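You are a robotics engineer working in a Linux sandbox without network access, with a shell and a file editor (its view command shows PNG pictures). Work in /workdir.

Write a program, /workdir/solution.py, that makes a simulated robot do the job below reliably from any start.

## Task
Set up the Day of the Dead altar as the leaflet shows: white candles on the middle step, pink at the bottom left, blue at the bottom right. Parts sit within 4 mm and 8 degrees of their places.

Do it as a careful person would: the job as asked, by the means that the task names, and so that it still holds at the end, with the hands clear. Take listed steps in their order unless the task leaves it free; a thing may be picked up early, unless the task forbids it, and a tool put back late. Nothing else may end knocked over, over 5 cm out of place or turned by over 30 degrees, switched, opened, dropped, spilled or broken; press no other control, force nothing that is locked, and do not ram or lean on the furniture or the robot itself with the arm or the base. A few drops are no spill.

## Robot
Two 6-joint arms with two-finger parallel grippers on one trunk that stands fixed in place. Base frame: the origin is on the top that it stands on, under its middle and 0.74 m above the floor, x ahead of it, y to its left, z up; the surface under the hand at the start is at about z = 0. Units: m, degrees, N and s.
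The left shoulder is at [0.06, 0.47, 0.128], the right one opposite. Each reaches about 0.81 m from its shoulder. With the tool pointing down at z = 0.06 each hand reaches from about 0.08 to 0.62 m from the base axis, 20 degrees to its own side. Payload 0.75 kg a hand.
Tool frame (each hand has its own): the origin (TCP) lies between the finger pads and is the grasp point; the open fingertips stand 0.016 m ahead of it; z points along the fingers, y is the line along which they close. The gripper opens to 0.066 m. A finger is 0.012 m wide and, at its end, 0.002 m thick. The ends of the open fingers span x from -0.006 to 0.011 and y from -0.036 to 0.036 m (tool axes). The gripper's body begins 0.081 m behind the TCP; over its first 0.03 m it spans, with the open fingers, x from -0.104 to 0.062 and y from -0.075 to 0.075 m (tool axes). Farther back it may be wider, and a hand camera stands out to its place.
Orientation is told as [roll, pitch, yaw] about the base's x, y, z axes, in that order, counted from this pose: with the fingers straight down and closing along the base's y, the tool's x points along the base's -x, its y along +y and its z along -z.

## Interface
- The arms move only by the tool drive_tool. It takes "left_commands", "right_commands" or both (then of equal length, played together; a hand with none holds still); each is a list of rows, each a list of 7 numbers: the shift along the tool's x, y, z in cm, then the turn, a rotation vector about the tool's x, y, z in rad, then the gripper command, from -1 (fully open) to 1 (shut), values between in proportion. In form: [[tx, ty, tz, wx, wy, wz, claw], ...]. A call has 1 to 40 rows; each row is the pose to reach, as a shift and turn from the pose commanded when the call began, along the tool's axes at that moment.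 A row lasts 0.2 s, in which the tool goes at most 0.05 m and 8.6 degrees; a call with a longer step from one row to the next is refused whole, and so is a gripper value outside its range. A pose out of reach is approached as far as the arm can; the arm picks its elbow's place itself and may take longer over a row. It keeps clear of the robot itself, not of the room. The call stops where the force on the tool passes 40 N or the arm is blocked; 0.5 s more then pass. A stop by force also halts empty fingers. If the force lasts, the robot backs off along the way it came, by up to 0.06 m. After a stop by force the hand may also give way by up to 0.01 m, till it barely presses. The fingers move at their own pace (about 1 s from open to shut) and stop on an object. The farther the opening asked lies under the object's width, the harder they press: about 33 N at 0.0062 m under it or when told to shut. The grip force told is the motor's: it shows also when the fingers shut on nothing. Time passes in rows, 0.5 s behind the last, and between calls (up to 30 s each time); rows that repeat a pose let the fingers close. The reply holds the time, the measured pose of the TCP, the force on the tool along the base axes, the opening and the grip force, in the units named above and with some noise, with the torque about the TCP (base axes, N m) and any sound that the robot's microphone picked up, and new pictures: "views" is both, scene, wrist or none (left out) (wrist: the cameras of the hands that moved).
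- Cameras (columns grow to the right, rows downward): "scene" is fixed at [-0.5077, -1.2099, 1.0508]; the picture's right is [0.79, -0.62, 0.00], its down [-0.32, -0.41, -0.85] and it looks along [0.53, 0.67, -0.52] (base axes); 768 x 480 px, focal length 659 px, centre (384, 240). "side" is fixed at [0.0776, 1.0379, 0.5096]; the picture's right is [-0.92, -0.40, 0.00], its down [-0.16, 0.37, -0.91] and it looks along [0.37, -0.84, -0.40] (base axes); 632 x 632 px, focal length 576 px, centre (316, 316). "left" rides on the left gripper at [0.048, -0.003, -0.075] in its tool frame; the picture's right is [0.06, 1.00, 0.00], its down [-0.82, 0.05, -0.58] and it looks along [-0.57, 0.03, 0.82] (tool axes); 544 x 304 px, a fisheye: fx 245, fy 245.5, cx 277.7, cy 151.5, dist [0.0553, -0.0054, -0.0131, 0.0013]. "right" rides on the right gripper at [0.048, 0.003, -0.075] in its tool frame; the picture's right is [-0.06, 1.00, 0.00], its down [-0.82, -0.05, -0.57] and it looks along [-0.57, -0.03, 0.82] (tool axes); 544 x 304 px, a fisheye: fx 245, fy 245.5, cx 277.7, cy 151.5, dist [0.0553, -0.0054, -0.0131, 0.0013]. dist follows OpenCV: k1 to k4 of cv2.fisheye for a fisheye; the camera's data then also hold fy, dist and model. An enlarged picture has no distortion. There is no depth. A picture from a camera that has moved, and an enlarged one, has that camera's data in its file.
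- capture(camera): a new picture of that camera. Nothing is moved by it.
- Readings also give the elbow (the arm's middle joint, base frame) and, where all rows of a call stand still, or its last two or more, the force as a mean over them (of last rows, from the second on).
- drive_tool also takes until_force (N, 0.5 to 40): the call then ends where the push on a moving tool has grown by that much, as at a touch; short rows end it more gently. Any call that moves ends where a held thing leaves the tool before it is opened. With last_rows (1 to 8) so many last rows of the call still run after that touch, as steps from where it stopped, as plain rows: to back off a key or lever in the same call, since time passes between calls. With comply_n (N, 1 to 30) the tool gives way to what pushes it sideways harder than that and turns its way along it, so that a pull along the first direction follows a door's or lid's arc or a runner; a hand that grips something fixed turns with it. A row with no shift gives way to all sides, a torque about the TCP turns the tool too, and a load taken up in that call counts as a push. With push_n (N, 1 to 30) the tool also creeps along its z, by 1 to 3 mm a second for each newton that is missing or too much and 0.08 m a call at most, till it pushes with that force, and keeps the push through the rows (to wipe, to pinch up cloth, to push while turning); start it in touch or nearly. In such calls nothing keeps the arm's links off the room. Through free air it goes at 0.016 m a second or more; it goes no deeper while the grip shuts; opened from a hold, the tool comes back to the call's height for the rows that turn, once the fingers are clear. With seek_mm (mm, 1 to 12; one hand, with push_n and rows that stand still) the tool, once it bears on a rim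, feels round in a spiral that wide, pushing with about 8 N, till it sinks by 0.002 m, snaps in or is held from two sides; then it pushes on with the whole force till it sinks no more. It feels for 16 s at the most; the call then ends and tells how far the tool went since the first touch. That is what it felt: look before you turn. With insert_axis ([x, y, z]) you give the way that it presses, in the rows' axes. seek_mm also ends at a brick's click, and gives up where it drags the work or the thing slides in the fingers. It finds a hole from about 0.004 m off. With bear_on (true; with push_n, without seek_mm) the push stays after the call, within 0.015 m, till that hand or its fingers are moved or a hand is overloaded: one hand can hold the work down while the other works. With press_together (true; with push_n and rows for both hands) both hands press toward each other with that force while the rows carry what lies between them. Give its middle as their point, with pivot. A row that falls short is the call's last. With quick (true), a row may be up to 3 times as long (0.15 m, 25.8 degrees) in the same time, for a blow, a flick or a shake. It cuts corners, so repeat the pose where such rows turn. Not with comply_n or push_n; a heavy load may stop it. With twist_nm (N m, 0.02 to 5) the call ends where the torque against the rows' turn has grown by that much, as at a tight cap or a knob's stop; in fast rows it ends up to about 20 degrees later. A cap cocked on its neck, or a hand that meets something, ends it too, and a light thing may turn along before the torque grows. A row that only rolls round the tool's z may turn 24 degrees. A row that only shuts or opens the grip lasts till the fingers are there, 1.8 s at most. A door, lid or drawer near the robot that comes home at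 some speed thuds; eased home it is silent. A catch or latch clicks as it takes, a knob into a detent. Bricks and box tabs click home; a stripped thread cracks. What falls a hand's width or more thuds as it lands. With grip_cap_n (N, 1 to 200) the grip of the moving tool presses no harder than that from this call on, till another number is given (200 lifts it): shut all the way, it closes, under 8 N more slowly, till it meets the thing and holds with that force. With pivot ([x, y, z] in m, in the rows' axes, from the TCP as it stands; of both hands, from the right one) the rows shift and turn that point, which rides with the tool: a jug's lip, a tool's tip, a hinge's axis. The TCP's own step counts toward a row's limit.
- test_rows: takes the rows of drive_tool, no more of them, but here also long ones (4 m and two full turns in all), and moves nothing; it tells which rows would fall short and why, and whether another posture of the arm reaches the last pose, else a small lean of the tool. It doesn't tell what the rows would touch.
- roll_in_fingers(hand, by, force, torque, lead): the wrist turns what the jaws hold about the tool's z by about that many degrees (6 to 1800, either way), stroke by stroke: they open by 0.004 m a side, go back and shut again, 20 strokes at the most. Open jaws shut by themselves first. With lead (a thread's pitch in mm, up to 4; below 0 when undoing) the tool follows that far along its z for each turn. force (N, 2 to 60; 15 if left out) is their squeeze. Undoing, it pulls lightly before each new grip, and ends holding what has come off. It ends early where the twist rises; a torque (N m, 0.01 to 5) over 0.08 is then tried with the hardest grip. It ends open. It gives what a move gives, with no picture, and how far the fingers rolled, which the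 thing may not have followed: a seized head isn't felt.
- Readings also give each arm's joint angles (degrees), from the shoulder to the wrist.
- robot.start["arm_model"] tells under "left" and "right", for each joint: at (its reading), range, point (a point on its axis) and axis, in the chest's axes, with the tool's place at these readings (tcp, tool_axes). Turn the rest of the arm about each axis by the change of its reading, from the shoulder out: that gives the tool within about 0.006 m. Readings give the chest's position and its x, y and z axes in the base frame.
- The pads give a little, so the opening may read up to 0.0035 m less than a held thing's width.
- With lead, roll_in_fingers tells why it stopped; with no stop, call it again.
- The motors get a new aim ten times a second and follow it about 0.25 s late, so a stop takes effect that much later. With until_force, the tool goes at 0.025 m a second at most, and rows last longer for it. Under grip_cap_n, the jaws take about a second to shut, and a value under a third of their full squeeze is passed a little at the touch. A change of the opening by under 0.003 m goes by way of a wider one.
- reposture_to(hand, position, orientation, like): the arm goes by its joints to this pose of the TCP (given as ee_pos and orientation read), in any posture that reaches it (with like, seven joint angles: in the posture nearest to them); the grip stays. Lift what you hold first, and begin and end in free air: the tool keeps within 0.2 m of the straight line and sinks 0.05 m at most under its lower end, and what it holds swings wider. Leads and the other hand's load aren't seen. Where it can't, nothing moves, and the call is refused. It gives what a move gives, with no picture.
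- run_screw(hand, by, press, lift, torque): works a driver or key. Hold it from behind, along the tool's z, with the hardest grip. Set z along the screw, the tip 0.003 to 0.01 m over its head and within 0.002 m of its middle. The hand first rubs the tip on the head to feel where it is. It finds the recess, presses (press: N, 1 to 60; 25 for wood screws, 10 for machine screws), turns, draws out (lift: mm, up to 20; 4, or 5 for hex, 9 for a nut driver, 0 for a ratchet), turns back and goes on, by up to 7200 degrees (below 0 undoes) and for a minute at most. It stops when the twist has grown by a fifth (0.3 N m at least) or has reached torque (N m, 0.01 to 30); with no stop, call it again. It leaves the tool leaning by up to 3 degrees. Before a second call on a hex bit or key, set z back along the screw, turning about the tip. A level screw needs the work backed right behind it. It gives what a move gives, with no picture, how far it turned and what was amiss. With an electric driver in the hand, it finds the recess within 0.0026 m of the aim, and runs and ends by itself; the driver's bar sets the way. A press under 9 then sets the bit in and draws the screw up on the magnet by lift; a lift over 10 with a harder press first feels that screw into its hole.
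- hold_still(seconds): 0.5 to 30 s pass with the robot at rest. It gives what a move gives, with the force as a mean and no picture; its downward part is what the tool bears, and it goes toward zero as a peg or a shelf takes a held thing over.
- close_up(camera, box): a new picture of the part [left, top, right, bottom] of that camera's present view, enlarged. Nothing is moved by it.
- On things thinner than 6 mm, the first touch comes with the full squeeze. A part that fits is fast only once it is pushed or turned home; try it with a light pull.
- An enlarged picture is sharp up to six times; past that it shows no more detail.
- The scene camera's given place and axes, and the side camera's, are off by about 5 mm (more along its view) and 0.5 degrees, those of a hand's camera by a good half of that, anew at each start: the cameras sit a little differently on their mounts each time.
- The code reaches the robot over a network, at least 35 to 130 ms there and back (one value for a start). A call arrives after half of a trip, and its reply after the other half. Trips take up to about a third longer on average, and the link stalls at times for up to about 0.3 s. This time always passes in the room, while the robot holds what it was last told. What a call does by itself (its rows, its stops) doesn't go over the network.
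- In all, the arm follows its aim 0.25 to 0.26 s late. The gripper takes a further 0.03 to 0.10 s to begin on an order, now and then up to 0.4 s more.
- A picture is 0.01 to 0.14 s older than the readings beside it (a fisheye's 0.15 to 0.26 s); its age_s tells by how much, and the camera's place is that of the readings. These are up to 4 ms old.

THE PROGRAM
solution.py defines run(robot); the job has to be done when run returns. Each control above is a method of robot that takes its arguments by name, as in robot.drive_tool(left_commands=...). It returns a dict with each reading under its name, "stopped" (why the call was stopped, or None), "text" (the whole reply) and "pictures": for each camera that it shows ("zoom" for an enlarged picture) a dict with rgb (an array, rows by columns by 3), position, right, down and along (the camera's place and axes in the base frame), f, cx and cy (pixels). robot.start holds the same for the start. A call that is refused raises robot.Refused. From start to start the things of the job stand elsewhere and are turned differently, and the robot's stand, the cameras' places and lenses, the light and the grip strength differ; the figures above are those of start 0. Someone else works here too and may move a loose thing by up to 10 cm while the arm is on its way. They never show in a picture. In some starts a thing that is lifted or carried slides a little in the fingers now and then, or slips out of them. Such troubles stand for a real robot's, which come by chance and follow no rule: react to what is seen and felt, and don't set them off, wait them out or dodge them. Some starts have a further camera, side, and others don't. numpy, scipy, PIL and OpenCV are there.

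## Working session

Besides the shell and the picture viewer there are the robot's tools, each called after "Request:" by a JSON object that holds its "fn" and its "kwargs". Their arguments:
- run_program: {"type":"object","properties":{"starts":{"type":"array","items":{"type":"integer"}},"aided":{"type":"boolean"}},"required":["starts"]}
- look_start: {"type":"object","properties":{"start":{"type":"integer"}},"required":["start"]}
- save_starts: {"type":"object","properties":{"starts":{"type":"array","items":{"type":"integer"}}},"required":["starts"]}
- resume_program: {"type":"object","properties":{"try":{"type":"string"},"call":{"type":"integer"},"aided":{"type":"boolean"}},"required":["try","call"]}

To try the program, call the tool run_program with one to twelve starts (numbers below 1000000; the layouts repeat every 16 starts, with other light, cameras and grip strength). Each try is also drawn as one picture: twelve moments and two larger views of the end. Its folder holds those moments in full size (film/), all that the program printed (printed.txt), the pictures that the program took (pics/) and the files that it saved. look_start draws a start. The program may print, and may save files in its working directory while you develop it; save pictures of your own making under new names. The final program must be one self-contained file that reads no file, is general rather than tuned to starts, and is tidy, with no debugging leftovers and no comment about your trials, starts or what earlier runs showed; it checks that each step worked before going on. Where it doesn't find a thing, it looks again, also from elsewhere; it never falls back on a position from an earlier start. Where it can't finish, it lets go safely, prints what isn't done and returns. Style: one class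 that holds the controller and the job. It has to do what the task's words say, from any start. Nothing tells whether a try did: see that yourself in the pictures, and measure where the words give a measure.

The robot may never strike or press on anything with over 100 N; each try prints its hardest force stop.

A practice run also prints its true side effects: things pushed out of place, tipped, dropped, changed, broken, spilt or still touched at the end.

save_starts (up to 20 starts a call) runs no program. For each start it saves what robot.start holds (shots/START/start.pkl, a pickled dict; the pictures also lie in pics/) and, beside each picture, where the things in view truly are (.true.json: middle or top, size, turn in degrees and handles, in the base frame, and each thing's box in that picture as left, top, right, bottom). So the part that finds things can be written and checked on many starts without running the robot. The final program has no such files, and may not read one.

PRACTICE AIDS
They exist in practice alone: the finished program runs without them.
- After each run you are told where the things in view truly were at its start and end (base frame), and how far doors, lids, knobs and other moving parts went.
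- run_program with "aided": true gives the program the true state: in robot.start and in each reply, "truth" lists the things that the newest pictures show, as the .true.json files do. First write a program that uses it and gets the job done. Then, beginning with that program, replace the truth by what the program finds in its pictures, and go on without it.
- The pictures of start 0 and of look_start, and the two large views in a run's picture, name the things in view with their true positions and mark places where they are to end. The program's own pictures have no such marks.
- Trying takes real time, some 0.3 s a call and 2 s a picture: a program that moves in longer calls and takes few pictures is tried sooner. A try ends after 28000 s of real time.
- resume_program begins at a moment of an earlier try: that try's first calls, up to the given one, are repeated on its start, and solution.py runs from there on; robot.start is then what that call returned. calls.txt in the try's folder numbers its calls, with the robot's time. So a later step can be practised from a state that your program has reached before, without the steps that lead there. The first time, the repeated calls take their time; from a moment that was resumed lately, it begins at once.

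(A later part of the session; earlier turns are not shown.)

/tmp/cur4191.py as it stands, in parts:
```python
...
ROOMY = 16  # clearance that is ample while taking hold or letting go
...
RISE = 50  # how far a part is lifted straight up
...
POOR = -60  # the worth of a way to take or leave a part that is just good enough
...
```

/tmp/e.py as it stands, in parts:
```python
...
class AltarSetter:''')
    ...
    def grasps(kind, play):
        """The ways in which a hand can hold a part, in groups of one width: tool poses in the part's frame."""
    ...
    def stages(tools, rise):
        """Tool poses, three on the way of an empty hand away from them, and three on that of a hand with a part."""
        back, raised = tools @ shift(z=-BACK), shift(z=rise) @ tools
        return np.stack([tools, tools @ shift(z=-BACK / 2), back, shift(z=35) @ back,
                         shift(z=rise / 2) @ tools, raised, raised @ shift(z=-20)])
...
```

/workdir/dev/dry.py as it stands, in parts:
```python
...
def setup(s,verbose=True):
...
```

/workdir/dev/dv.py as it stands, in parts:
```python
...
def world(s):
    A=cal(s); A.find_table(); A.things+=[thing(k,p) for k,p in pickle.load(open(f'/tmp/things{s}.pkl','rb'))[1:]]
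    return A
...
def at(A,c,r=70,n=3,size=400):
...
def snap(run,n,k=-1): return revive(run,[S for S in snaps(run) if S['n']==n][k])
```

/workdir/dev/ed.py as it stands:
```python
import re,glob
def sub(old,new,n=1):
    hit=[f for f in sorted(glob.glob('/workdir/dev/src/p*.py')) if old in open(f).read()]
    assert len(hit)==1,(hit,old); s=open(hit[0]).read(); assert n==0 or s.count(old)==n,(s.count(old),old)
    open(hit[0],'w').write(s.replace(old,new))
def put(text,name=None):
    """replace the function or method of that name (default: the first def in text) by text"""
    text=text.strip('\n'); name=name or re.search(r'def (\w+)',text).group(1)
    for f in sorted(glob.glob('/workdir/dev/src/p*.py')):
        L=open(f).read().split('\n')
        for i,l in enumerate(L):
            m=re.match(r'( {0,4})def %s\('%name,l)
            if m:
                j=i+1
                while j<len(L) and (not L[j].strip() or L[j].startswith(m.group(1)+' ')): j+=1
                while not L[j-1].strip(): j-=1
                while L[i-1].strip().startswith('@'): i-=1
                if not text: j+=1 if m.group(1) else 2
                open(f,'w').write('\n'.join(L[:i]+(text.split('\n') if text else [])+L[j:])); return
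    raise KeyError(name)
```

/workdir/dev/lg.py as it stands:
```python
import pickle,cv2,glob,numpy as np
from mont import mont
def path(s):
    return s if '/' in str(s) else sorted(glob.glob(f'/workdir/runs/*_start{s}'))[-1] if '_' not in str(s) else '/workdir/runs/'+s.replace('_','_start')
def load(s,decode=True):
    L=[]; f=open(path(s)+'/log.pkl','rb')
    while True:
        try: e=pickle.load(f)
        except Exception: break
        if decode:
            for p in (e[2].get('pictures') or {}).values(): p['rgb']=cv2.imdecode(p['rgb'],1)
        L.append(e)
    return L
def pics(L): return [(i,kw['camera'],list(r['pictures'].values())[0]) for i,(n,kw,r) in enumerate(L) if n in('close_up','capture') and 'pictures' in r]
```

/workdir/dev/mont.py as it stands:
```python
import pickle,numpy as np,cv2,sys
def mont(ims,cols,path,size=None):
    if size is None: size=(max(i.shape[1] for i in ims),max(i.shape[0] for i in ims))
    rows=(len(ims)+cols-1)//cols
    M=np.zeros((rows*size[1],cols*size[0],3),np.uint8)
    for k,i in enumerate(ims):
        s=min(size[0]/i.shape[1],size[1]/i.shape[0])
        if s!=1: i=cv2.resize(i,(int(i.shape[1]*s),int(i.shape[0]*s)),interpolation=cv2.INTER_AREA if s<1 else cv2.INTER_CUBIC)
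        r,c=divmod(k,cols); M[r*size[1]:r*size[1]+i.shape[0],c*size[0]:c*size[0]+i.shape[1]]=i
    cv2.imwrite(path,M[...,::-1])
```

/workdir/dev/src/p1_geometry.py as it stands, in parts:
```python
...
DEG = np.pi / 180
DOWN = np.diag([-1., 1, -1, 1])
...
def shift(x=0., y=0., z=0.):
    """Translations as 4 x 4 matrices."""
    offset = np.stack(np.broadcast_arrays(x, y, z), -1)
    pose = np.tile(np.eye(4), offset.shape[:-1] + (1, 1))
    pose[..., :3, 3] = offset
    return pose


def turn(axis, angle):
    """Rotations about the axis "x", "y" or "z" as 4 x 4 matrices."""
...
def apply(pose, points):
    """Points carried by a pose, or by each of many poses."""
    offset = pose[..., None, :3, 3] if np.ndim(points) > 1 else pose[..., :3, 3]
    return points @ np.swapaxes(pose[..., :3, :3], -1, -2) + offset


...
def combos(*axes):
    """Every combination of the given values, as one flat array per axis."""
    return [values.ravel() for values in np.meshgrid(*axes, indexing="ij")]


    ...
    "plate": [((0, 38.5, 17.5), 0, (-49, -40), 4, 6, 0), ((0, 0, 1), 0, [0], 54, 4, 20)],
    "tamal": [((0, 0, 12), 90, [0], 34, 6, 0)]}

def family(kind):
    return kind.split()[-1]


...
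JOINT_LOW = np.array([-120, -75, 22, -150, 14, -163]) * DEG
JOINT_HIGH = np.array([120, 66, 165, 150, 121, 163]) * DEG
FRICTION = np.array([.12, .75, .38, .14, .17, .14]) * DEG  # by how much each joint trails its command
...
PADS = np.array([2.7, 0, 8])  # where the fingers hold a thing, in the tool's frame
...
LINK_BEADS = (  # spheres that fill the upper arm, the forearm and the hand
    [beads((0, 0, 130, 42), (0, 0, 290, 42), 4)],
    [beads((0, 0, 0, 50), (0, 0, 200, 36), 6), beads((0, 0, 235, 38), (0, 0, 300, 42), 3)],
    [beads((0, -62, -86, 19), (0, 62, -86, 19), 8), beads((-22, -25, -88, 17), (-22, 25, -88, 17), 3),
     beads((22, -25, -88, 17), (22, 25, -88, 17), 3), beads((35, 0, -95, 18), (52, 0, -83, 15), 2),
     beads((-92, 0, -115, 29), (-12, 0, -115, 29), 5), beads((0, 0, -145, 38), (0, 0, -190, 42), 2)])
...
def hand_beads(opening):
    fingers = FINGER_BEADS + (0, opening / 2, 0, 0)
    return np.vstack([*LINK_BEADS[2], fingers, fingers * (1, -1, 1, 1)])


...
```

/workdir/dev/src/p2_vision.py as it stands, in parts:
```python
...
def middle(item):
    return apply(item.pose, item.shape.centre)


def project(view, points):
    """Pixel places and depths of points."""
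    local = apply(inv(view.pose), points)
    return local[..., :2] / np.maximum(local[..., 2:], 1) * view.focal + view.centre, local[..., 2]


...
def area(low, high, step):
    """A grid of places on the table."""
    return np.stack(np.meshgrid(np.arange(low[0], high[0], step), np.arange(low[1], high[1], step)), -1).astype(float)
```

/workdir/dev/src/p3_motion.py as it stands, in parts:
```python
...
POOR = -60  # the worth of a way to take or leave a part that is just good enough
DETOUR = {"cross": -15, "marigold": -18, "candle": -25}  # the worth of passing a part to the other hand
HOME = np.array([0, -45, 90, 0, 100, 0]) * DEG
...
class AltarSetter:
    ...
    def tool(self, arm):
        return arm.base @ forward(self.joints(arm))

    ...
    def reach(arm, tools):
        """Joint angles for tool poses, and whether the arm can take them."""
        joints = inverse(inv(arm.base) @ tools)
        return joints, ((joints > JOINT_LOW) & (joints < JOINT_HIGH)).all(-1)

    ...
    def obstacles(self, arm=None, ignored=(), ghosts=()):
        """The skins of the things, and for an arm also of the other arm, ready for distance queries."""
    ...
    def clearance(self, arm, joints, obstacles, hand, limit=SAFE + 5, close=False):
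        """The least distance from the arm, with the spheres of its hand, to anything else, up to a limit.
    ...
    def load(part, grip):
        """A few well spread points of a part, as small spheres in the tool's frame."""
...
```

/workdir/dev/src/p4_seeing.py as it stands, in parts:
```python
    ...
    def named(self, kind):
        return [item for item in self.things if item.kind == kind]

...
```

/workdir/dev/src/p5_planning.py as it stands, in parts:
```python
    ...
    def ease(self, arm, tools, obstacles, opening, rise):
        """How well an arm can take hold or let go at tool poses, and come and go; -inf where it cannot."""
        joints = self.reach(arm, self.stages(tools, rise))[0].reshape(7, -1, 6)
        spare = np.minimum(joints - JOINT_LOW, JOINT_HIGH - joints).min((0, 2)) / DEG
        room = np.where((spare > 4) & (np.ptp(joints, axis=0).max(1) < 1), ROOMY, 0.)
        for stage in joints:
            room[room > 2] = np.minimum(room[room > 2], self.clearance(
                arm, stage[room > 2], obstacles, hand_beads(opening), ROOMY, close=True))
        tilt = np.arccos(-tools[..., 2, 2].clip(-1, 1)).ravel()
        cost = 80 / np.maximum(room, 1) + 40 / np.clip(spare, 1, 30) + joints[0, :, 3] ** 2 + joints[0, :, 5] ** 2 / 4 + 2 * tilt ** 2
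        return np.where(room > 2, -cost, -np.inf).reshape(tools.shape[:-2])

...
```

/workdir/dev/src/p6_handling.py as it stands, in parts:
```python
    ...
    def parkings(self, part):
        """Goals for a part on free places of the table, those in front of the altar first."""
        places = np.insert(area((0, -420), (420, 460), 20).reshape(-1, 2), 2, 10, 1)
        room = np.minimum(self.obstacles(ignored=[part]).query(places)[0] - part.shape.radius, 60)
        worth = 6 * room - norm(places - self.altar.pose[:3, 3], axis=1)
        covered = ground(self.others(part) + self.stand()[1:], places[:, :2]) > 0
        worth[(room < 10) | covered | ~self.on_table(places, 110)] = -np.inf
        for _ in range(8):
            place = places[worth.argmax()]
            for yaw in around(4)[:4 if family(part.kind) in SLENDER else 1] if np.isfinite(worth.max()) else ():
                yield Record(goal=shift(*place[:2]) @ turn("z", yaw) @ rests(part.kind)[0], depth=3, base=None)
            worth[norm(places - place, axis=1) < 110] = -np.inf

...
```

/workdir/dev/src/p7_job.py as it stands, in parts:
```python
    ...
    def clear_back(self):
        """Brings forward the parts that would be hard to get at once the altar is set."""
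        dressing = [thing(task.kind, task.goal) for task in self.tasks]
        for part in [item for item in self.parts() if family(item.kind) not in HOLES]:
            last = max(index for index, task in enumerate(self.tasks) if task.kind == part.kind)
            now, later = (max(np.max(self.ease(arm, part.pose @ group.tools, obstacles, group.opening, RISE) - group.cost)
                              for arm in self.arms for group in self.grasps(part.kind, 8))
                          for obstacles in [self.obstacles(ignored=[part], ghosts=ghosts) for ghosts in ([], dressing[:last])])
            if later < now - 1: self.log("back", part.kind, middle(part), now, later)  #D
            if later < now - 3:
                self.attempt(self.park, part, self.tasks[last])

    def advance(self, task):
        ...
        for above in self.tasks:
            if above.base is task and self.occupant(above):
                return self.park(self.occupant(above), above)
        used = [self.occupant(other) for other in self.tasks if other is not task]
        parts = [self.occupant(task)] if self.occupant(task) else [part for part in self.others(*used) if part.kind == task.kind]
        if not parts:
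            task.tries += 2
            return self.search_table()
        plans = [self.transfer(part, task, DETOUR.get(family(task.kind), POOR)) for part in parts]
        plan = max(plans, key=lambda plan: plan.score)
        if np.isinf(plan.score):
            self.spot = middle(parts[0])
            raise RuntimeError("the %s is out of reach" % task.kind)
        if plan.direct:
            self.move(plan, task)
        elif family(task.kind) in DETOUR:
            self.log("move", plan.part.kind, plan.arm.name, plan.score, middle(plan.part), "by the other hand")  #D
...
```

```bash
        for kind, base, spot, depth in LEAFLET:
            base = base and self.tasks[base]
            goal = (base.goal if base else self.altar.pose) @ shift(*spot)
            self.tasks.append(Record(kind=kind, base=base, goal=goal, depth=depth, tries=0, settled=False))
        self.take_stock()
        self.log("CHECKPOINT")  #D
        self.carry_on()

    def next_task(self):
        return next((task for task in self.tasks
                     if not self.done(task) and task.tries < 9 and (not task.base or self.done(task.base))), None)

    def carry_on(self):
        if not self.tasks[0].tries:
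            self.clear_back()
        while task := self.next_task():
            self.log("CHECKPOINT")  #D
            self.whim = min(task.tries, 3)
            task.tries += 1
            self.attempt(self.advance, task)
            if not self.next_task():
                self.log("CHECKPOINT", "final")  #D
                self.attempt(self.review, middle(self.altar) + 50 * UP)
        self.log("UNDONE", [task.kind for task in self.tasks if not self.done(task)])  #D
'''
open('/workdir/dev/src/p7_job.py','w').write(s)
import sys; sys.path.insert(0,'/workdir/dev')
from ed import *
sub('raise RuntimeError("no free way','raise LookupError("no free way')
sub('raise RuntimeError("no view','raise LookupError("no view')
sub('''                self.anchor(arm)
                raise''','''                self.anchor(arm)
                self.spot = self.tool(arm)[:3, 3]
                raise''')
sub('''            if height < max(2 + attempt, rim / 3):
''','''            self.spot = seat[:3, 3]
            if height < max(2 + attempt, rim / 3):
''')
sub('''def votes(views,''','''def presence(view, item, others):
    """How much of a thing's colour a view shows where the thing should be; not a number if it is out of sight."""
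    _, pixels, normals, colours = outline(view, item, others)
    return share(view, sample(view.rgb, (pixels - 5 * normals)[None])[0], colours).mean() if len(pixels) > 20 else np.nan


def votes(views,''')
EOF
cat > dry.py <<'EOF'
# kinematic dry run: python dry.py layouts...
import dv
from dv import *
def setup(s,verbose=True):
    A=world(s); A.floor=0; A.views=[]; A.rows=0; A.pics=0
    class Refused(Exception): pass
    def note(A,*a):
        if verbose and a[0].split()[0] in('move','deliver','TROUBLE','UNDONE','back','route'): print('%4.0f %5.0f'%(time.process_time(),A.rows*.2),*['%.1f'%x if isinstance(x,float) else np.round(x) if isinstance(x,np.ndarray) else x for x in a],flush=True)
    A.robot=Record(Refused=Refused,note=note)
    for arm in A.arms: arm.reading=arm.aim=HOME-arm.offsets; arm.lead=np.zeros(6); arm.command=arm.aim; arm.width=66; arm.held=None; arm.opening=66; arm.play=16
    def sync():
        for a in A.arms:
            if a.held: a.held.pose=A.tool(a)@a.grip
    def drive(arm,commands,**o):
        c=np.vstack([arm.command,commands]); st=untwist(inv(forward(c[:-1]))@forward(c[1:]))
        if norm(st[:,:3],axis=1).max()>50 or norm(st[:,3:],axis=1).max()>8.6*DEG: print('LONG ROW',norm(st[:,:3],axis=1).max(),norm(st[:,3:],axis=1).max()/DEG)
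        A.rows+=len(commands)+3; arm.command=commands[-1]; arm.reading=arm.aim; arm.width=arm.opening or arm.want; sync()
    A.drive=drive
    co=A.close_on
    def close_on(plan): plan.arm.want=plan.group.width-1; co(plan); plan.arm.fresh=plan.part.pose[2,3]<10
    A.close_on=close_on
    def look(*a,**k): A.pics+=1; return Record(pose=A.tool(a[0])@a[0].mount)
    A.look=look; A.best_views=lambda v,i:v
    def land(arm,points,places,tol): A.glide(arm,shift(z=-9)@A.tool(arm)); A.rows+=15
    A.land=land
    def loc(views,item,others,spread,pivot):
        item.info=0
        for arm in A.arms:
            if arm.held is item and arm.fresh and item.kind=='marigold' and os.environ.get('TURN'): arm.fresh=False; item.pose=pivot@shift(-2.5,0,-5)@turn('y',12*DEG)@inv(pivot)@item.pose
        return 1.
    dv.locate=loc; dv.presence=lambda *a:1
    for kind, base, spot, depth in LEAFLET:
        base = base and A.tasks[base]
        A.tasks.append(Record(kind=kind, base=base, goal=(base.goal if base else A.altar.pose) @ shift(*spot), depth=depth, tries=0, settled=False))
    return A
if __name__=='__main__':
    for s in sys.argv[1:]:
        print('=====',s); setup(int(s)).carry_on()
EOF
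python -c "
from dv import *
for k in SHAPES: print(k,[(int(round(np.arccos(r[2,2].clip(-1,1))/DEG)),round(apply(r,SHAPES[k].centre)[2])) for r in rests(k)])
"; timeout 500 python dry.py 16
```

```text
altar [(0, 47), (90, 138)]
block [(0, 17), (90, 60), (180, 17)]
rack [(0, 20), (90, 25), (180, 20)]
leaflet [(60, 2)]
arch [(89, 9)]
cross [(90, 6)]
vase [(0, 29), (102, 21), (180, 29)]
marigold [(80, 14)]
ring [(0, 7), (180, 7)]
bowl [(0, 21), (180, 21)]
candlestick [(0, 22), (98, 18), (180, 22)]
white candle [(90, 9)]
pink candle [(90, 9)]
blue candle [(90, 9)]
plate [(0, 11), (180, 11)]
tamal [(0, 12), (90, 17), (180, 12)]
===== 16
   4     0 back ring [598. 130.   8.] -14.9 -16.6
   7     0 move arch left -16.6 [503. 431. 116.] to [488.  73.  58.] tilt 41.4 open 27
   7    41 move cross right -22.0 [ 461. -271.   83.] by the other hand
   9    90 deliver cross left [458.  73.  58.]
  10   123 move vase left -17.1 [289. 539.  29.] to [450. 143.  91.] tilt 40.0 open 60
  12   176 move vase left -20.8 [402. 505.  29.] to [451.   3.  91.] tilt 50.0 open 60
  13   221 move marigold right -28.2 [ 537. -380.   13.] by the other hand
  16   272 deliver marigold left [450. 143. 103.]
  17   304 TROUBLE RuntimeError('the marigold is out of reach')
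  17   347 TROUBLE RuntimeError('the marigold is out of reach')
  18   379 TROUBLE RuntimeError('the marigold is out of reach')
  18   407 TROUBLE RuntimeError('the marigold is out of reach')
  19   437 TROUBLE RuntimeError('the marigold is out of reach')
  19   468 TROUBLE RuntimeError('the marigold is out of reach')
  20   497 TROUBLE RuntimeError('the marigold is out of reach')
  20   523 TROUBLE RuntimeError('the marigold is out of reach')
  21   561 TROUBLE RuntimeError('the marigold is out of reach')
  22   590 move ring left -33.9 [598. 130.   8.] to [373.  72.  59.] tilt 30.0 open 28
  23   612    route left 62 4 [22. 24.]
  24   639 move bowl right -14.6 [ 214. -314.   22.] to [373.  72.  67.] tilt 21.1 open 22
  27   691 move candlestick left -13.1 [353. 318.  22.] to [373. 167.  59.] tilt 10.0 open 46
  29   725 move candlestick left -14.5 [114. 228.  23.] to [374. -23.  59.] tilt 20.0 open 46
  30   764 move candlestick left -12.8 [292. 459.  23.] to [278. 207.  27.] tilt 10.0 open 46
  31   799 move candlestick left -14.3 [196. 294.  23.] to [279. -63.  27.] tilt 10.0 open 46
  33   831 move white candle right -18.8 [ 359. -240.   53.] to [373. 167.  81.] tilt 50.0 open 34
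  34   873 move white candle right -14.0 [ 406. -328.   53.] to [374. -23.  81.] tilt 20.0 open 34
  35   914 move pink candle right -18.8 [ 431. -373.   51.] to [278. 207.  49.] tilt 50.0 open 34
  36   961 move blue candle right -12.8 [ 383. -284.   52.] to [279. -63.  49.] tilt 10.0 open 34
  37  1001 move plate right -22.9 [  97. -121.   12.] to [278.  72.  27.] tilt 41.0 open 20
  38  1050 move tamal left -26.2 [223. 429.  13.] to [278.  72.  37.] tilt 0.0 open 42
  39  1124 UNDONE ['marigold']
```

```bash
cd /workdir/dev; cat > /tmp/v.py <<'EOF'
import sys; sys.path.insert(0,'/workdir/dev')
from dry import *
A=setup(int(sys.argv[1])); p=max(A.named(sys.argv[2]),key=lambda t:middle(t)[0]); print(p.pose)
print([(t.kind,middle(t).round()) for t in A.things if norm(middle(t)-middle(p))<330])
ob=A.obstacles(ignored=[p])
for arm in A.arms:
  for g in A.grasps(p.kind,8):
    T=(p.pose@g.tools).reshape(-1,4,4); J=A.reach(arm,A.stages(T,RISE))[0]
    sp=np.minimum(J-JOINT_LOW,JOINT_HIGH-J)/DEG
    C=np.array([A.clearance(arm,j,ob,hand_beads(g.opening),ROOMY,close=True) for j in J])
    v=np.minimum(sp.min((0,2))-4,C.min(0)-2)
    for i in np.argsort(-v)[:2]: print(arm.name,T[i,:3,2],'spare',sp[:,i].min(0).round(),'clear',C[:,i].round())
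EOF
python /tmp/v.py 16 marigold; python - <<'EOF'
import pickle
s=pickle.load(open('/workdir/shots/0/start.pkl','rb'))
m=s['arm_model']['right']
print(m)
EOF
```

```text
[[  0.16  -0.02   0.99 612.13]
 [  0.01   1.     0.02 -42.81]
 [ -0.99   0.     0.16   5.21]
 [  0.     0.     0.     1.  ]]
[('altar', array([366.,  72.,  47.])), ('cross', array([ 461., -271.,   83.])), ('ring', array([598., 130.,   8.])), ('marigold', array([665., -42.,  14.]))]
left [ 0.13 -0.7  -0.7 ] spare [ 88. -10. -11. 114.  49. 139.] clear [-6. 16. 16. 16. 16. 16. 16.]
left [-0.04 -0.69 -0.72] spare [ 89. -10. -11. 110.  42. 142.] clear [-10.  13.  16.  16.   7.  13.  16.]
left [ 0.48 -0.46 -0.75] spare [ 81.  -9. -11. 146.  38. 120.] clear [-6. 16. 16. 16. 16. 16. 16.]
left [ 0.64 -0.21 -0.74] spare [ 74.  -9. -11. 129.  43. 109.] clear [-3.  2. -4.  6.  6.  4.  5.]
left [ 0.48 -0.46 -0.75] spare [ 80.  -9. -11. 147.  38. 120.] clear [-9. 16. 16. 16. 16. 15. 16.]
left [ 0.13 -0.7  -0.7 ] spare [ 87. -10. -11. 114.  49. 139.] clear [-11.  16.  16.  16.  15.  16.  16.]
left [ 0.48 -0.46 -0.75] spare [ 80. -10. -11. 147.  38. 119.] clear [-11.  14.  13.  16.  13.  13.  16.]
left [ 0.64 -0.21 -0.74] spare [ 73. -10. -11. 129.  43. 108.] clear [ -8.  -5. -11.   4.  -1.  -3.   0.]
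right [ 0.61  0.45 -0.66] spare [ 86.  -0.   3. 146.  11. 125.] clear [ 6. 16. 16. 16. 16. 16. 16.]
right [ 0.74  0.4  -0.55] spare [ 83.   4.  21. 113.  -2.  86.] clear [10. 16. 15. 16. 16. 16. 16.]
right [ 0.61  0.45 -0.66] spare [ 85.   3.  11. 147.  10. 124.] clear [ 5. 16. 16. 16. 16. 16. 16.]
right [ 0.75  0.22 -0.62] spare [ 78.  -0.   6. 109.  17.  91.] clear [ 8. 10. 12. 16. 16. 16. 16.]
right [ 0.61  0.45 -0.66] spare [ 85.   5.  17. 148.   8. 124.] clear [ 1. 16. 16. 16. 16. 16. 16.]
right [ 0.75  0.22 -0.62] spare [ 78.   2.  13. 107.  17.  88.] clear [ 5.  4.  7.  9. 16. 16. 16.]
right [ 0.75  0.22 -0.62] spare [ 77.   4.  18. 105.  16.  85.] clear [ 2. -2. -1.  1. 16. 16. 16.]
right [ 0.61  0.45 -0.66] spare [ 84.   7.  22. 149.   6. 123.] clear [-3. 16. 13. 16. 16. 16. 16.]
{'at': [17.46, -9.84, 0.0, 83.54, -0.09, 107.13, 17.27], 'range': [[-175.0, 175.0], [-104.0, 70.0], [0.0, 0.0], [2.0, 178.0], [-175.0, 175.0], [-105.0, 126.0], [-175.0, 175.0]], 'point': [[0.06, -0.47, -0.048], [0.06, -0.47, 0.0], [0.06, -0.47, 0.0], [0.067, -0.4678, 0.3058], [0.2502, -0.4102, 0.362], [0.3417, -0.3814, 0.39], [0.3403, -0.382, 0.2853]], 'axis': [[0.0, 0.0, 1.0], [-0.3, 0.9539, 0.0], [0.0, 0.0, 0.0], [-0.3, 0.9539, 0.0], [0.9156, 0.288, 0.2808], [-0.2996, 0.9541, -0.0016], [-0.0132, -0.0058, -0.9999]], 'slides': [False, False, False, False, False, False, False], 'tcp': [0.3392, -0.3826, 0.1903], 'tool_axes': [[-0.9999, -0.0019, 0.0124], [-0.002, 1.0, -0.0058], [-0.0124, -0.0058, -0.9999]]}
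```

```bash
cd /workdir/dev; python - <<'EOF'
from ed import *
sub('np.array([120, 66, 165,','np.array([120, 68, 165,')
sub('(spare > 4)','(spare > 2)')
EOF
(timeout 560 python dry.py 16 17 18 19 20 21 22 23 > /tmp/d1.txt 2>&1 &) ; timeout 560 python dry.py 24 25 26 27 28 29 30 31 > /tmp/d2.txt 2>&1; sleep 5; cat > flt.sh <<'EOF'
cat /tmp/d1.txt /tmp/d2.txt | grep -v "move [a-z ]* -[12][0-9]\.[0-9] .* to .*[1-9][0-9]\.\] tilt" | uniq -f 2 | cut -c1-130
EOF
sh flt.sh
```

```text
===== 16
   4     0 back ring [598. 130.   8.] -14.5 -16.2
   7    41 move cross right -22.0 [ 461. -271.   83.] by the other hand
  10    92 deliver cross left [458.  73.  58.]
  13   217 move marigold right -28.2 [ 537. -380.   13.] by the other hand
  17   270 deliver marigold left [450. 143. 103.]
  17   303 move marigold right -50.5 [665. -42.  14.] by the other hand
  18   331 TROUBLE RuntimeError('no way to pass the marigold to the other hand')
  21   363 deliver marigold right [120.  47.   5.]
  22   390 move marigold left -16.1 [120. 100.  14.] to [451.   3. 103.] tilt 70.0 open 25
  23   438 move ring left -33.6 [598. 130.   8.] to [373.  72.  59.] tilt 30.0 open 28
  23   441    route left 40 6 [21. 20.]
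  24   466    route left 48 6 [22. 24.]
  39   987 UNDONE []
===== 17
  47     0 back tamal [203. 226.  11.] -10.5 -14.1
  47     0 move tamal left -14.8 [203. 226.  11.] to [ 20. 120.  -0.] tilt 10.0 open 50
  54   198 move marigold right -21.5 [509. -84.  15.] to [354.  89. 103.] tilt 80.0 open 25
  55   217    route right 49 5 [23. 18.]
  56   245 move marigold right -20.9 [ 197. -186.   27.] to [353. -51. 103.] tilt 70.0 open 25
  60   313    route left 31 4 [23. 19.]
  74   657    route right 72 3 [30. 30.]
  76   697    route left 167 4 [30. 26.]
  76   714    route left 43 5 [22. 20.]
  77   805 UNDONE []
===== 18
  84    41 move cross right -21.6 [ 434. -225.   82.] by the other hand
  87    91 deliver cross left [458.  70.  58.]
  91   225 move marigold right -28.6 [ 678. -278.   14.] by the other hand
  94   277 deliver marigold left [450. 140. 103.]
  95   308 move marigold right -25.0 [ 602. -121.   12.] to [450.  -0. 103.] tilt 70.0 open 25
  96   359 move ring right -64.8 [601.  -1.   8.] to [373.  70.  59.] tilt 40.0 open 28
  98   382    route right 48 4 [19. 22.]
 114   805 TROUBLE RuntimeError('the tamal is out of reach')
 120  1117 UNDONE ['tamal']
===== 19
 120     0 back plate [540.  57.  11.] -12.5 -16.0
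 121     0 move plate left -17.3 [540.  57.  11.] to [  60. -140.    0.] tilt 40.0 open 20
 125    43 back ring [497. 174.   8.] -13.1 -17.8
 128    43 move ring left -17.7 [497. 174.   8.] to [120. 120.  -0.] tilt 0.0 open 28
 133   124 move cross right -21.7 [ 448. -181.   83.] by the other hand
 136   172 deliver cross left [405. 122.  58.]
 141   274    route left 48 5 [19. 19.]
 142   298 move marigold right -24.6 [ 305. -351.   15.] by the other hand
 146   349 deliver marigold left [396. 192. 103.]
 146   376 move marigold right -18.8 [ 177. -281.   14.] to [398.  52. 103.] tilt 70.0 open 25
 159   568    route right 34 3 [30. 30.]
 171   945 UNDONE []
===== 20
 179    44 move cross right -21.8 [ 496. -208.   83.] by the other hand
 181    89 deliver cross left [464. 117.  58.]
 185   205 move marigold right -24.5 [ 487. -400.   14.] by the other hand
 188   255 deliver marigold left [456. 187. 103.]
 189   285 move marigold right -31.7 [448. -96.  31.] to [455.  47. 103.] tilt 40.0 open 25
 209   759    route right 37 5 [22. 20.]
 209   783 TROUBLE RuntimeError('the tamal is out of reach')
 214  1099 UNDONE ['tamal']
===== 21
 220     0 back tamal [283. 322.  12.] -12.7 -14.0
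 222     0 back candlestick [500. 278.  23.] -15.1 -16.5
 223    42 move cross right -23.9 [ 576. -123.   83.] by the other hand
 226    93 deliver cross left [411. 123.  58.]
 228   149    route left 31 4 [22. 20.]
 231   225 move marigold left -22.8 [ 204. -125.   14.] to [403. 193. 103.] tilt 80.0 open 25
 232   245    route left 83 3 [22. 18.]
 233   270 move marigold right -18.4 [ 191. -246.   15.] to [403.  53. 103.] tilt 70.0 open 25
 243   521    route left 70 4 [30. 28.]
 244   539    route left 34 4 [23. 21.]
 252   846 UNDONE []
===== 22
 257     0 back ring [516. 203.   8.] -12.1 -13.9
 257     0 back marigold [581.  34.  13.] -19.6 -24.6
 258     0 move marigold left -26.5 [581.  34.  13.] to [ 27. 120.   5.] tilt 80.0 open 17
 259    40 back candlestick [497. 125.  22.] -14.2 -inf
 260    40 move candlestick left -26.0 [497. 125.  22.] to [ 100. -100.    0.] tilt 20.0 open 46
 263   128 move cross right -21.7 [ 445. -209.   83.] by the other hand
 266   175 deliver cross left [414. 117.  58.]
 270   310 move marigold left -19.4 [ 80. 120.  14.] to [406. 187. 103.] tilt 70.0 open 25
 271   353 move marigold right -23.7 [ 630. -235.   15.] to [405.  47. 103.] tilt 90.0 open 25
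 275   423    route left 97 4 [15. 17.]
 291   746    route right 41 3 [22. 24.]
 292   779    route right 60 4 [30. 30.]
 295   926 UNDONE []
===== 23
 302    61    route right 37 3 [23. 29.]
 305   145    route left 55 4 [20. 16.]
 306   169 move marigold right -18.7 [ 366. -379.   15.] to [453.  41. 103.] tilt 70.0 open 25
 307   214 move marigold right -28.1 [ 564. -194.   13.] by the other hand
 310   268 deliver marigold left [453. -99. 103.]
 310   295 move ring right -35.1 [644. -76.   8.] to [376. -30.  59.] tilt 40.0 open 28
 311   317    route right 34 4 [22. 26.]
 316   434    route left 38 5 [22. 27.]
 320   552    route right 48 3 [24. 30.]
 325   812 UNDONE []
===== 24
   1     0 back plate [  88. -131.   11.] -12.0 -16.0
   3     0 move plate right -36.7 [  88. -131.   11.] to [  0. 140.   0.] tilt 44.0 open 20
  10    30 TROUBLE LookupError('no free way for the right arm')
  18    60 deliver plate right [  0. 140.   0.]
  25    74 TROUBLE LookupError('no free way for the right arm')
  26    75 deliver plate right [  0. 140.   0.]
  34    91 TROUBLE LookupError('no free way for the right arm')
  35    93 deliver plate right [  0. 140.   0.]
  43   106 TROUBLE LookupError('no free way for the right arm')
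  43   107 deliver plate right [  0. 140.   0.]
  50   119 TROUBLE LookupError('no free way for the right arm')
  50   120 deliver plate right [  0. 140.   0.]
  58   132 TROUBLE LookupError('no free way for the right arm')
  58   134 deliver plate right [  0. 140.   0.]
  66   145 TROUBLE LookupError('no free way for the right arm')
  66   147 deliver plate right [  0. 140.   0.]
  73   159 TROUBLE LookupError('no free way for the right arm')
  73   161 deliver plate right [  0. 140.   0.]
  80   175 TROUBLE LookupError('no free way for the right arm')
  81   177 deliver plate right [  0. 140.   0.]
  90   193 TROUBLE LookupError('no free way for the right arm')
  90   195 deliver plate right [  0. 140.   0.]
  99   209 TROUBLE LookupError('no free way for the right arm')
  99   210 deliver plate right [  0. 140.   0.]
 108   223 TROUBLE LookupError('no free way for the right arm')
 108   225 deliver plate right [  0. 140.   0.]
 116   236 TROUBLE LookupError('no free way for the right arm')
 116   238 deliver plate right [  0. 140.   0.]
 125   249 TROUBLE LookupError('no free way for the right arm')
 125   251 deliver plate right [  0. 140.   0.]
 134   260 TROUBLE LookupError('no free way for the right arm')
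 135   262 deliver plate right [  0. 140.   0.]
 142   271 TROUBLE LookupError('no free way for the right arm')
 143   273 deliver plate right [  0. 140.   0.]
 152   286 TROUBLE LookupError('no free way for the right arm')
 152   288 deliver plate right [  0. 140.   0.]
 162   296 TROUBLE LookupError('no free way for the right arm')
 162   298 deliver plate right [  0. 140.   0.]
 171   311 TROUBLE LookupError('no free way for the right arm')
 171   313 deliver plate right [  0. 140.   0.]
 180   327 TROUBLE LookupError('no free way for the right arm')
 180   329 deliver plate right [  0. 140.   0.]
 189   343 TROUBLE LookupError('no free way for the right arm')
 189   345 deliver plate right [  0. 140.   0.]
 198   354 TROUBLE LookupError('no free way for the right arm')
 199   355 deliver plate right [  0. 140.   0.]
 208   367 TROUBLE LookupError('no free way for the right arm')
 208   368 deliver plate right [  0. 140.   0.]
 216   380 TROUBLE LookupError('no free way for the right arm')
 216   382 deliver plate right [  0. 140.   0.]
 226   395 TROUBLE LookupError('no free way for the right arm')
 226   396 deliver plate right [  0. 140.   0.]
 235   411 TROUBLE LookupError('no free way for the right arm')
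 235   413 deliver plate right [  0. 140.   0.]
 245   425 TROUBLE LookupError('no free way for the right arm')
 245   427 deliver plate right [  0. 140.   0.]
 254   440 TROUBLE LookupError('no free way for the right arm')
 254   441 deliver plate right [  0. 140.   0.]
 262   455 TROUBLE LookupError('no free way for the right arm')
 262   457 deliver plate right [  0. 140.   0.]
 271   473 TROUBLE LookupError('no free way for the right arm')
 271   475 deliver plate right [  0. 140.   0.]
 280   489 TROUBLE LookupError('no free way for the right arm')
 280   490 deliver plate right [  0. 140.   0.]
 290   506 TROUBLE LookupError('no free way for the right arm')
 290   508 deliver plate right [  0. 140.   0.]
 299   523 TROUBLE LookupError('no free way for the right arm')
 299   524 deliver plate right [  0. 140.   0.]
 307   536 TROUBLE LookupError('no free way for the right arm')
 307   538 deliver plate right [  0. 140.   0.]
 315   550 TROUBLE LookupError('no free way for the right arm')
 315   552 deliver plate right [  0. 140.   0.]
 323   567 TROUBLE LookupError('no free way for the right arm')
 323   569 deliver plate right [  0. 140.   0.]
 330   579 TROUBLE LookupError('no free way for the right arm')
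 330   581 deliver plate right [  0. 140.   0.]
 338   595 TROUBLE LookupError('no free way for the right arm')
 338   597 deliver plate right [  0. 140.   0.]
 348   608 TROUBLE LookupError('no free way for the right arm')
 348   610 deliver plate right [  0. 140.   0.]
 355   619 TROUBLE LookupError('no free way for the right arm')
 355   621 deliver plate right [  0. 140.   0.]
 363   632 TROUBLE LookupError('no free way for the right arm')
 363   634 deliver plate right [  0. 140.   0.]
 371   646 TROUBLE LookupError('no free way for the right arm')
 371   647 deliver plate right [  0. 140.   0.]
 379   656 TROUBLE LookupError('no free way for the right arm')
 379   658 deliver plate right [  0. 140.   0.]
 387   670 TROUBLE LookupError('no free way for the right arm')
 387   671 deliver plate right [  0. 140.   0.]
 393   680 TROUBLE LookupError('no free way for the right arm')
 393   682 deliver plate right [  0. 140.   0.]
 400   694 TROUBLE LookupError('no free way for the right arm')
 400   696 deliver plate right [  0. 140.   0.]
 409   710 TROUBLE LookupError('no free way for the right arm')
 409   712 deliver plate right [  0. 140.   0.]
 417   724 TROUBLE LookupError('no free way for the right arm')
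 417   726 deliver plate right [  0. 140.   0.]
 426   735 TROUBLE LookupError('no free way for the right arm')
 426   737 deliver plate right [  0. 140.   0.]
 435   746 TROUBLE LookupError('no free way for the right arm')
 435   747 deliver plate right [  0. 140.   0.]
 442   758 TROUBLE LookupError('no free way for the right arm')
 442   760 deliver plate right [  0. 140.   0.]
 450   773 TROUBLE LookupError('no free way for the right arm')
 450   775 deliver plate right [  0. 140.   0.]
 459   786 TROUBLE LookupError('no free way for the right arm')
 459   788 deliver plate right [  0. 140.   0.]
 467   802 TROUBLE LookupError('no free way for the right arm')
 467   803 deliver plate right [  0. 140.   0.]
 475   818 TROUBLE LookupError('no free way for the right arm')
 475   820 deliver plate right [  0. 140.   0.]
 484   834 TROUBLE LookupError('no free way for the right arm')
 484   835 deliver plate right [  0. 140.   0.]
 492   851 TROUBLE LookupError('no free way for the right arm')
 492   853 deliver plate right [  0. 140.   0.]
 500   864    route right 795 5 [21. 10.]
 506   894 TROUBLE LookupError('no free way for the right arm')
 514   900 move candlestick left -9.1 [275. 619.  23.] to [229.  25.  59.] tilt 10.0 open 46
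 520   900 TROUBLE LookupError('no free way for the right arm')
 528   902 move candlestick left -9.6 [413. 176.  23.] to [229.  25.  59.] tilt 0.0 open 46
 533   902 TROUBLE LookupError('no free way for the right arm')
```

```bash
cd /workdir/dev; cp /tmp/v.py why.py; python why.py 18 tamal; python why.py 20 tamal; python why.py 18 ring; python - <<'EOF'
from dv import *
ims=[]
for s in (18,20):
    A=world(s); ims+=at(A,middle(A.named('tamal')[0]),130,2)
mont(ims,4,'/tmp/a.png')
EOF
```

```text
[[ -0.1   -0.99  -0.   437.88]
 [  0.99  -0.1    0.   293.47]
 [ -0.    -0.     1.     1.56]
 [  0.     0.     0.     1.  ]]
[('altar', array([365.,  70.,  47.])), ('rack', array([516., 442.,  21.])), ('arch', array([516., 441., 116.])), ('leaflet', array([670., 408., 133.])), ('vase', array([216., 536.,  29.])), ('vase', array([348., 447.,  30.])), ('tamal', array([438., 293.,  14.])), ('candlestick', array([237., 354.,  23.])), ('candlestick', array([353., 577.,  22.])), ('candlestick', array([311., 321.,  23.])), ('candlestick', array([213., 284.,  23.]))]
left [ 0.5   0.05 -0.87] spare [ 83.  57.  39. 105.  13.  47.] clear [ 2.  8. 16. 16.  7. 12. 16.]
left [ 0.5   0.05 -0.87] spare [ 84.  57.  40. 106.  14.  87.] clear [ 1.  8. 15. 16.  7. 11. 16.]
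right [ 0.86  0.09 -0.5 ] spare [ 42. -11. -11.  92.  45.  83.] clear [-13. -13.  -8. -10.  -6.  -7.  -7.]
right [ 0.76  0.08 -0.64] spare [ 44.  -9. -11. 103.  42.  89.] clear [-14. -10.  -5.  -6.  -6.  -4.  -6.]
[[  0.89   0.47   0.   564.59]
 [ -0.47   0.89   0.   135.31]
 [ -0.    -0.     1.    -0.65]
 [  0.     0.     0.     1.  ]]
[('altar', array([371., 117.,  47.])), ('rack', array([522., 439.,  22.])), ('arch', array([522., 439., 116.])), ('white candle', array([ 422., -132.,   53.])), ('marigold', array([448., -96.,  31.])), ('tamal', array([565., 135.,  11.])), ('candlestick', array([328., 309.,  23.]))]
left [-0.16 -0.3  -0.94] spare [ 93.  -1. -11. 129.  16.  70.] clear [ 1.  2. -3. 14.  9. 14. 16.]
left [-0.08 -0.15 -0.98] spare [ 90.  -2. -11. 139.  16.  68.] clear [-4. 13. 16. 16. 11. 13. 16.]
right [ 0.23  0.44 -0.87] spare [ 72.  -5. -11. 142.  48. 148.] clear [-14. -15. -13.  -5. -12.  -7.  -5.]
right [ 0.3   0.57 -0.77] spare [ 72.  -7. -11. 138.  42. 145.] clear [-17. -13. -11.  -4. -16. -11.  -5.]
[[  1.    -0.     0.   601.23]
 [  0.     1.     0.    -0.97]
 [ -0.    -0.     1.     0.62]
 [  0.     0.     0.     1.  ]]
[('altar', array([365.,  70.,  47.])), ('block', array([ 393., -221.,   17.])), ('cross', array([ 434., -225.,   82.])), ('blue candle', array([ 362., -192.,   52.])), ('white candle', array([ 367., -142.,   53.])), ('ring', array([601.,  -1.,   8.])), ('marigold', array([ 602., -121.,   12.])), ('marigold', array([ 678., -278.,   14.]))]
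left [ 0.31 -0.59 -0.74] spare [ 87.   5.   6. 120.  30. 140.] clear [-1. 16. 16. 16. 16. 16. 16.]
left [ 0.46 -0.49 -0.74] spare [ 83.  12.  22. 136.  17. 156.] clear [-1.  6. -4. 11. 16. 16. 15.]
right [ 0.45  0.49 -0.74] spare [ 83.  12.  23. 135.  17. 157.] clear [-1.  8. -2. 13. 16. 16. 16.]
right [ 0.22  0.47 -0.85] spare [ 84.   7.   5. 131.  42.  88.] clear [-3.  5. 13. 16.  5. 12. 16.]
```

View /tmp/a.png

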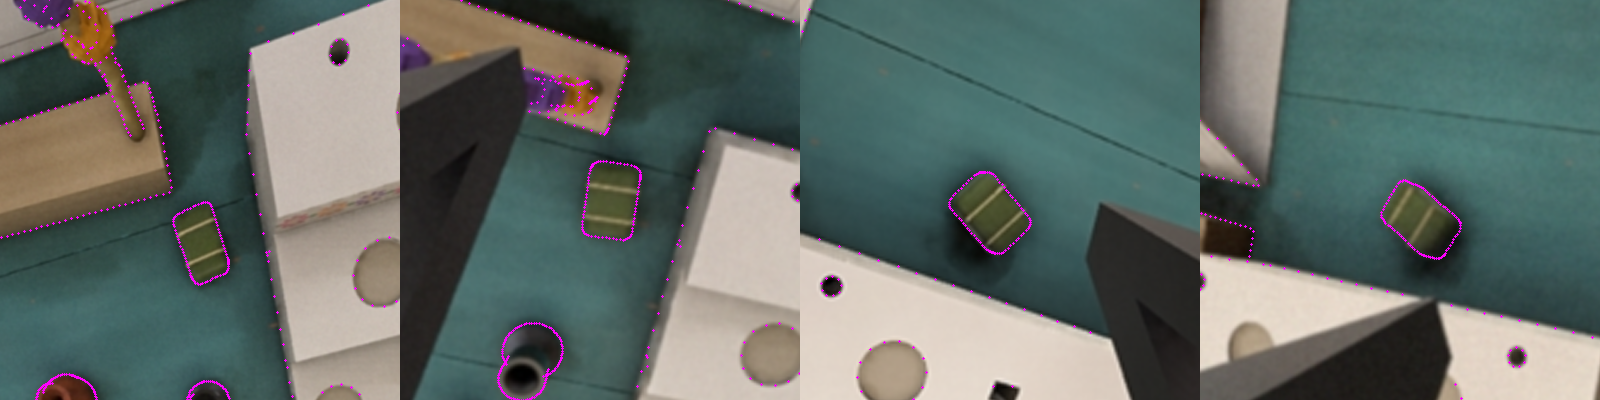

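```bash
cd /workdir/dev; python - <<'EOF'
from ed import *
sub('''"tamal": [((0, 0, 12), 90, [0], 34, 6, 0)]}''','''"tamal": [((0, 0, 14), yaw, slants, width, 6, handicap + width / 10) for yaw, width in ((90, 34), (0, 50))
              for slants, handicap in (([0], -3), ((-20, -10, 10, 20), 5))]}''')
sub('DETOUR = {"cross": -15, "marigold": -18, "candle": -25}','DETOUR = {"cross": -15, "candle": -25, "arch": -40}')
sub('DETOUR.get(family(task.kind), POOR)','DETOUR.get(family(task.kind), -30 * task.tries)')
sub('area((0, -420), (420, 460), 20)','area((60, -420), (420, 460), 20)')
sub('if later < now - 3:','if later < now - 5:')
EOF
python why.py 18 tamal | grep left; python why.py 20 tamal | grep left
```

```text
left [ 0.5   0.05 -0.87] spare [ 83.  57.  40. 106.  14.  47.] clear [ 3.  9. 16. 16.  7. 12. 16.]
left [ 0.5   0.05 -0.87] spare [ 84.  57.  40. 107.  14.  88.] clear [ 1.  8. 16. 16.  7. 12. 16.]
left [ 0.36 -0.13 -0.93] spare [ 94.  58.  42. 144.  11.  20.] clear [ 9. 16. 16. 16. 15. 16. 16.]
left [ 0.19 -0.15 -0.97] spare [ 97.  55.  50. 144.  24.   8.] clear [ 8. 16. 16. 16. 16. 16. 16.]
left [ 0.07 -0.64 -0.77] spare [114.  49.  49.  95.  36.  46.] clear [ 1. 10. 16. 15. 10.  4.  8.]
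left [ 0.07 -0.64 -0.77] spare [114.  49.  49.  95.  36.  91.] clear [ 1. 10. 16. 16. 13.  9. 13.]
left [ 0.17  0.02 -0.98] spare [ 92.  52.  56. 142.  32. 110.] clear [13. 15. 16. 16. 13. 16. 16.]
left [ 0.2  -0.63 -0.75] spare [113.  52.  41.  86.  28.  33.] clear [ 8. 16. 16. 16. 16. 10. 15.]
left [-0.16 -0.3  -0.94] spare [ 93.  -1. -11. 129.  16.  70.] clear [ 2.  2. -2. 14. 10. 15. 16.]
left [-0.08 -0.15 -0.98] spare [ 90.  -2. -11. 139.  16.  68.] clear [-2. 12. 16. 16. 11. 13. 16.]
left [-0.18 -0.63 -0.75] spare [ 99.  11.  20. 108.  35.  52.] clear [-2. -1. -1. 16.  2. 16. 16.]
left [-0.1  -0.51 -0.85] spare [ 96.  15.  22. 118.  39.  58.] clear [-9. -1. 14. 16.  1. 16. 16.]
left [ 0.3  -0.16 -0.94] spare [ 85.  25.  39. 147.  38. 155.] clear [-12.  -4.  -4.  16.  -4.   8.  15.]
left [ 0.15 -0.08 -0.98] spare [ 86.  16.  17. 149.  38. 156.] clear [-12.  -0.   7.  16.   3.  15.  16.]
left [ 0.07 -0.23 -0.97] spare [ 90.  17.  20. 140.  41. 161.] clear [-9.  6. 14. 16.  9. 16. 16.]
left [ 0.23 -0.3  -0.93] spare [ 89.  25.  40. 139.  37. 162.] clear [-10.  -5.   1.  16.  -1.  13.  16.]
```

```bash
cd /workdir/dev; cat > /tmp/v.py <<'EOF'
import sys; sys.path.insert(0,'/workdir/dev')
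from dry import *
A=setup(20); p=A.named('tamal')[0]; arm=A.arms[0]
for name,ob in (('now',A.obstacles(ignored=[p])),):
  for dy in (0,10):
    for yaw in range(-90,90,10):
        sl,ti,fl=combos(range(-25,26,5),range(-60,61,5),(0,180))
        T=p.pose@shift(0,dy,14)@turn('z',yaw*DEG)@turn('x',sl*DEG)@turn('y',ti*DEG)@turn('z',fl*DEG)@DOWN@shift(-PADS[0],0,6-16)
        J=A.reach(arm,A.stages(T,RISE))[0]; sp=(np.minimum(J-JOINT_LOW,JOINT_HIGH-J)/DEG).min((0,2)); ok=sp>2
        C=np.array([A.clearance(arm,j[ok],ob,hand_beads(55),ROOMY,close=True) for j in J]).min(0)
        i=C.argmax(); k=np.where(sl[ok]==0,C,-99).argmax()
        print(name,dy,yaw,'best',C[i].round(1),sl[ok][i],ti[ok][i],fl[ok][i],'spare',sp[ok][i].round(),'spin',(J[0,ok][i,5]/DEG).round(),'| unslanted',C[k].round(1),sl[ok][k],ti[ok][k],sp[ok][k].round())
EOF
python /tmp/v.py; python - <<'EOF'
import sys; sys.path.insert(0,'/workdir/dev')
from dv import *
ims=[]
for run,n in (('010_16',98),('010_21',97),('010_16',68),('010_23',108),('010_16',108),('010_21',69)):
    try: A,V,p=snap(run,n)
    except Exception: continue
    v=V[-1] if n>100 or n<90 else V[0]
    im=np.uint8(255*(cv2.resize(v.rgb,None,fx=1.1,fy=1.1)/255.)**.5)
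    arm=[a for a in A.arms if a.name!=v.camera][0]
    B=np.vstack(LINK_BEADS[2]); px,d=project(v,apply(A.tool(arm),B[:,:3]))
    for u,z,r in zip(px*1.1,d,B[:,3]):
        if z>30: cv2.circle(im,tuple(u.astype(int).tolist()),int(1.1*r*v.focal/z),(255,0,0) if r>18.5 or r==17 else (255,255,0),1)
    ims.append(im)
mont(ims,3,'/tmp/a.png')
EOF
```

```text
now 0 -90 best 0.4 5 -35 0 spare 4.0 spin 102.0 | unslanted -5.9 5 -40 3.0
now 0 -80 best -4.6 0 -40 0 spare 10.0 spin 95.0 | unslanted -4.6 0 -40 10.0
now 0 -70 best -2.7 -10 -40 0 spare 8.0 spin 80.0 | unslanted -5.9 0 -15 3.0
now 0 -60 best -1.2 -10 -25 180 spare 6.0 spin -115.0 | unslanted -5.2 0 -10 4.0
now 0 -50 best 1.8 -10 -20 0 spare 7.0 spin 53.0 | unslanted -4.5 0 -10 7.0
now 0 -40 best 4.1 -10 -15 0 spare 4.0 spin 41.0 | unslanted -4.4 0 -10 11.0
now 0 -30 best 4.1 -10 -15 0 spare 15.0 spin 32.0 | unslanted -3.8 0 -10 14.0
now 0 -20 best 5.0 -10 -10 0 spare 6.0 spin 19.0 | unslanted -4.3 0 -10 16.0
now 0 -10 best -0.7 -10 -10 0 spare 14.0 spin 9.0 | unslanted -7.3 0 -10 16.0
now 0 0 best -6.1 -15 -10 0 spare 17.0 spin 2.0 | unslanted -10.8 0 -15 21.0
now 0 10 best -3.9 -15 -5 0 spare 13.0 spin -9.0 | unslanted -10.3 0 -15 20.0
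now 0 20 best 6.5 -5 -5 180 spare 8.0 spin 155.0 | unslanted -2.7 0 -10 11.0
now 0 30 best 7.0 -10 0 180 spare 5.0 spin 148.0 | unslanted -2.6 0 -10 15.0
now 0 40 best 7.1 -10 0 180 spare 11.0 spin 138.0 | unslanted -2.7 0 -10 10.0
now 0 50 best 4.1 -10 0 180 spare 15.0 spin 127.0 | unslanted -11.2 0 -15 12.0
now 0 60 best 4.5 -10 5 0 spare 7.0 spin -61.0 | unslanted -10.6 0 -20 10.0
now 0 70 best -1.3 -10 10 0 spare 7.0 spin -68.0 | unslanted -15.4 0 -40 8.0
now 0 80 best -0.7 -10 25 180 spare 7.0 spin 109.0 | unslanted -35.1 -25 -60 6.0
now 10 -90 best 4.8 5 -35 0 spare 2.0 spin 102.0 | unslanted 4.8 5 -35 2.0
now 10 -80 best -2.0 0 -35 0 spare 10.0 spin 92.0 | unslanted -2.0 0 -35 10.0
now 10 -70 best -2.4 -5 -30 0 spare 10.0 spin 79.0 | unslanted -4.7 0 -15 3.0
now 10 -60 best 0.9 -10 -25 180 spare 5.0 spin -114.0 | unslanted -5.4 0 -10 4.0
now 10 -50 best 3.4 -10 -20 0 spare 6.0 spin 54.0 | unslanted -4.3 0 -10 7.0
now 10 -40 best 4.1 -10 -15 0 spare 3.0 spin 42.0 | unslanted -4.4 0 -10 12.0
now 10 -30 best 4.1 -10 -15 0 spare 15.0 spin 33.0 | unslanted -4.1 0 -10 15.0
now 10 -20 best 4.9 -10 -10 0 spare 6.0 spin 20.0 | unslanted -2.4 0 -10 16.0
now 10 -10 best 3.9 -10 -10 0 spare 15.0 spin 11.0 | unslanted -5.1 0 -10 16.0
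now 10 0 best -2.1 -15 -10 0 spare 17.0 spin 3.0 | unslanted -8.5 0 -10 16.0
now 10 10 best -1.2 -15 -5 0 spare 13.0 spin -8.0 | unslanted -10.9 0 -20 24.0
now 10 20 best 6.4 -5 -5 180 spare 7.0 spin 156.0 | unslanted -2.5 0 -10 10.0
now 10 30 best 7.0 -10 0 180 spare 5.0 spin 149.0 | unslanted -2.7 0 -10 16.0
now 10 40 best 7.0 -10 0 180 spare 12.0 spin 139.0 | unslanted -2.6 0 -10 11.0
now 10 50 best 7.0 -10 0 180 spare 15.0 spin 128.0 | unslanted -2.8 0 -10 4.0
now 10 60 best 6.2 -10 5 0 spare 7.0 spin -60.0 | unslanted -9.8 0 -20 12.0
now 10 70 best 3.4 -10 10 0 spare 7.0 spin -67.0 | unslanted -15.9 0 -45 9.0
now 10 80 best 3.0 -10 25 180 spare 6.0 spin 110.0 | unslanted -34.1 -25 -60 7.0
```

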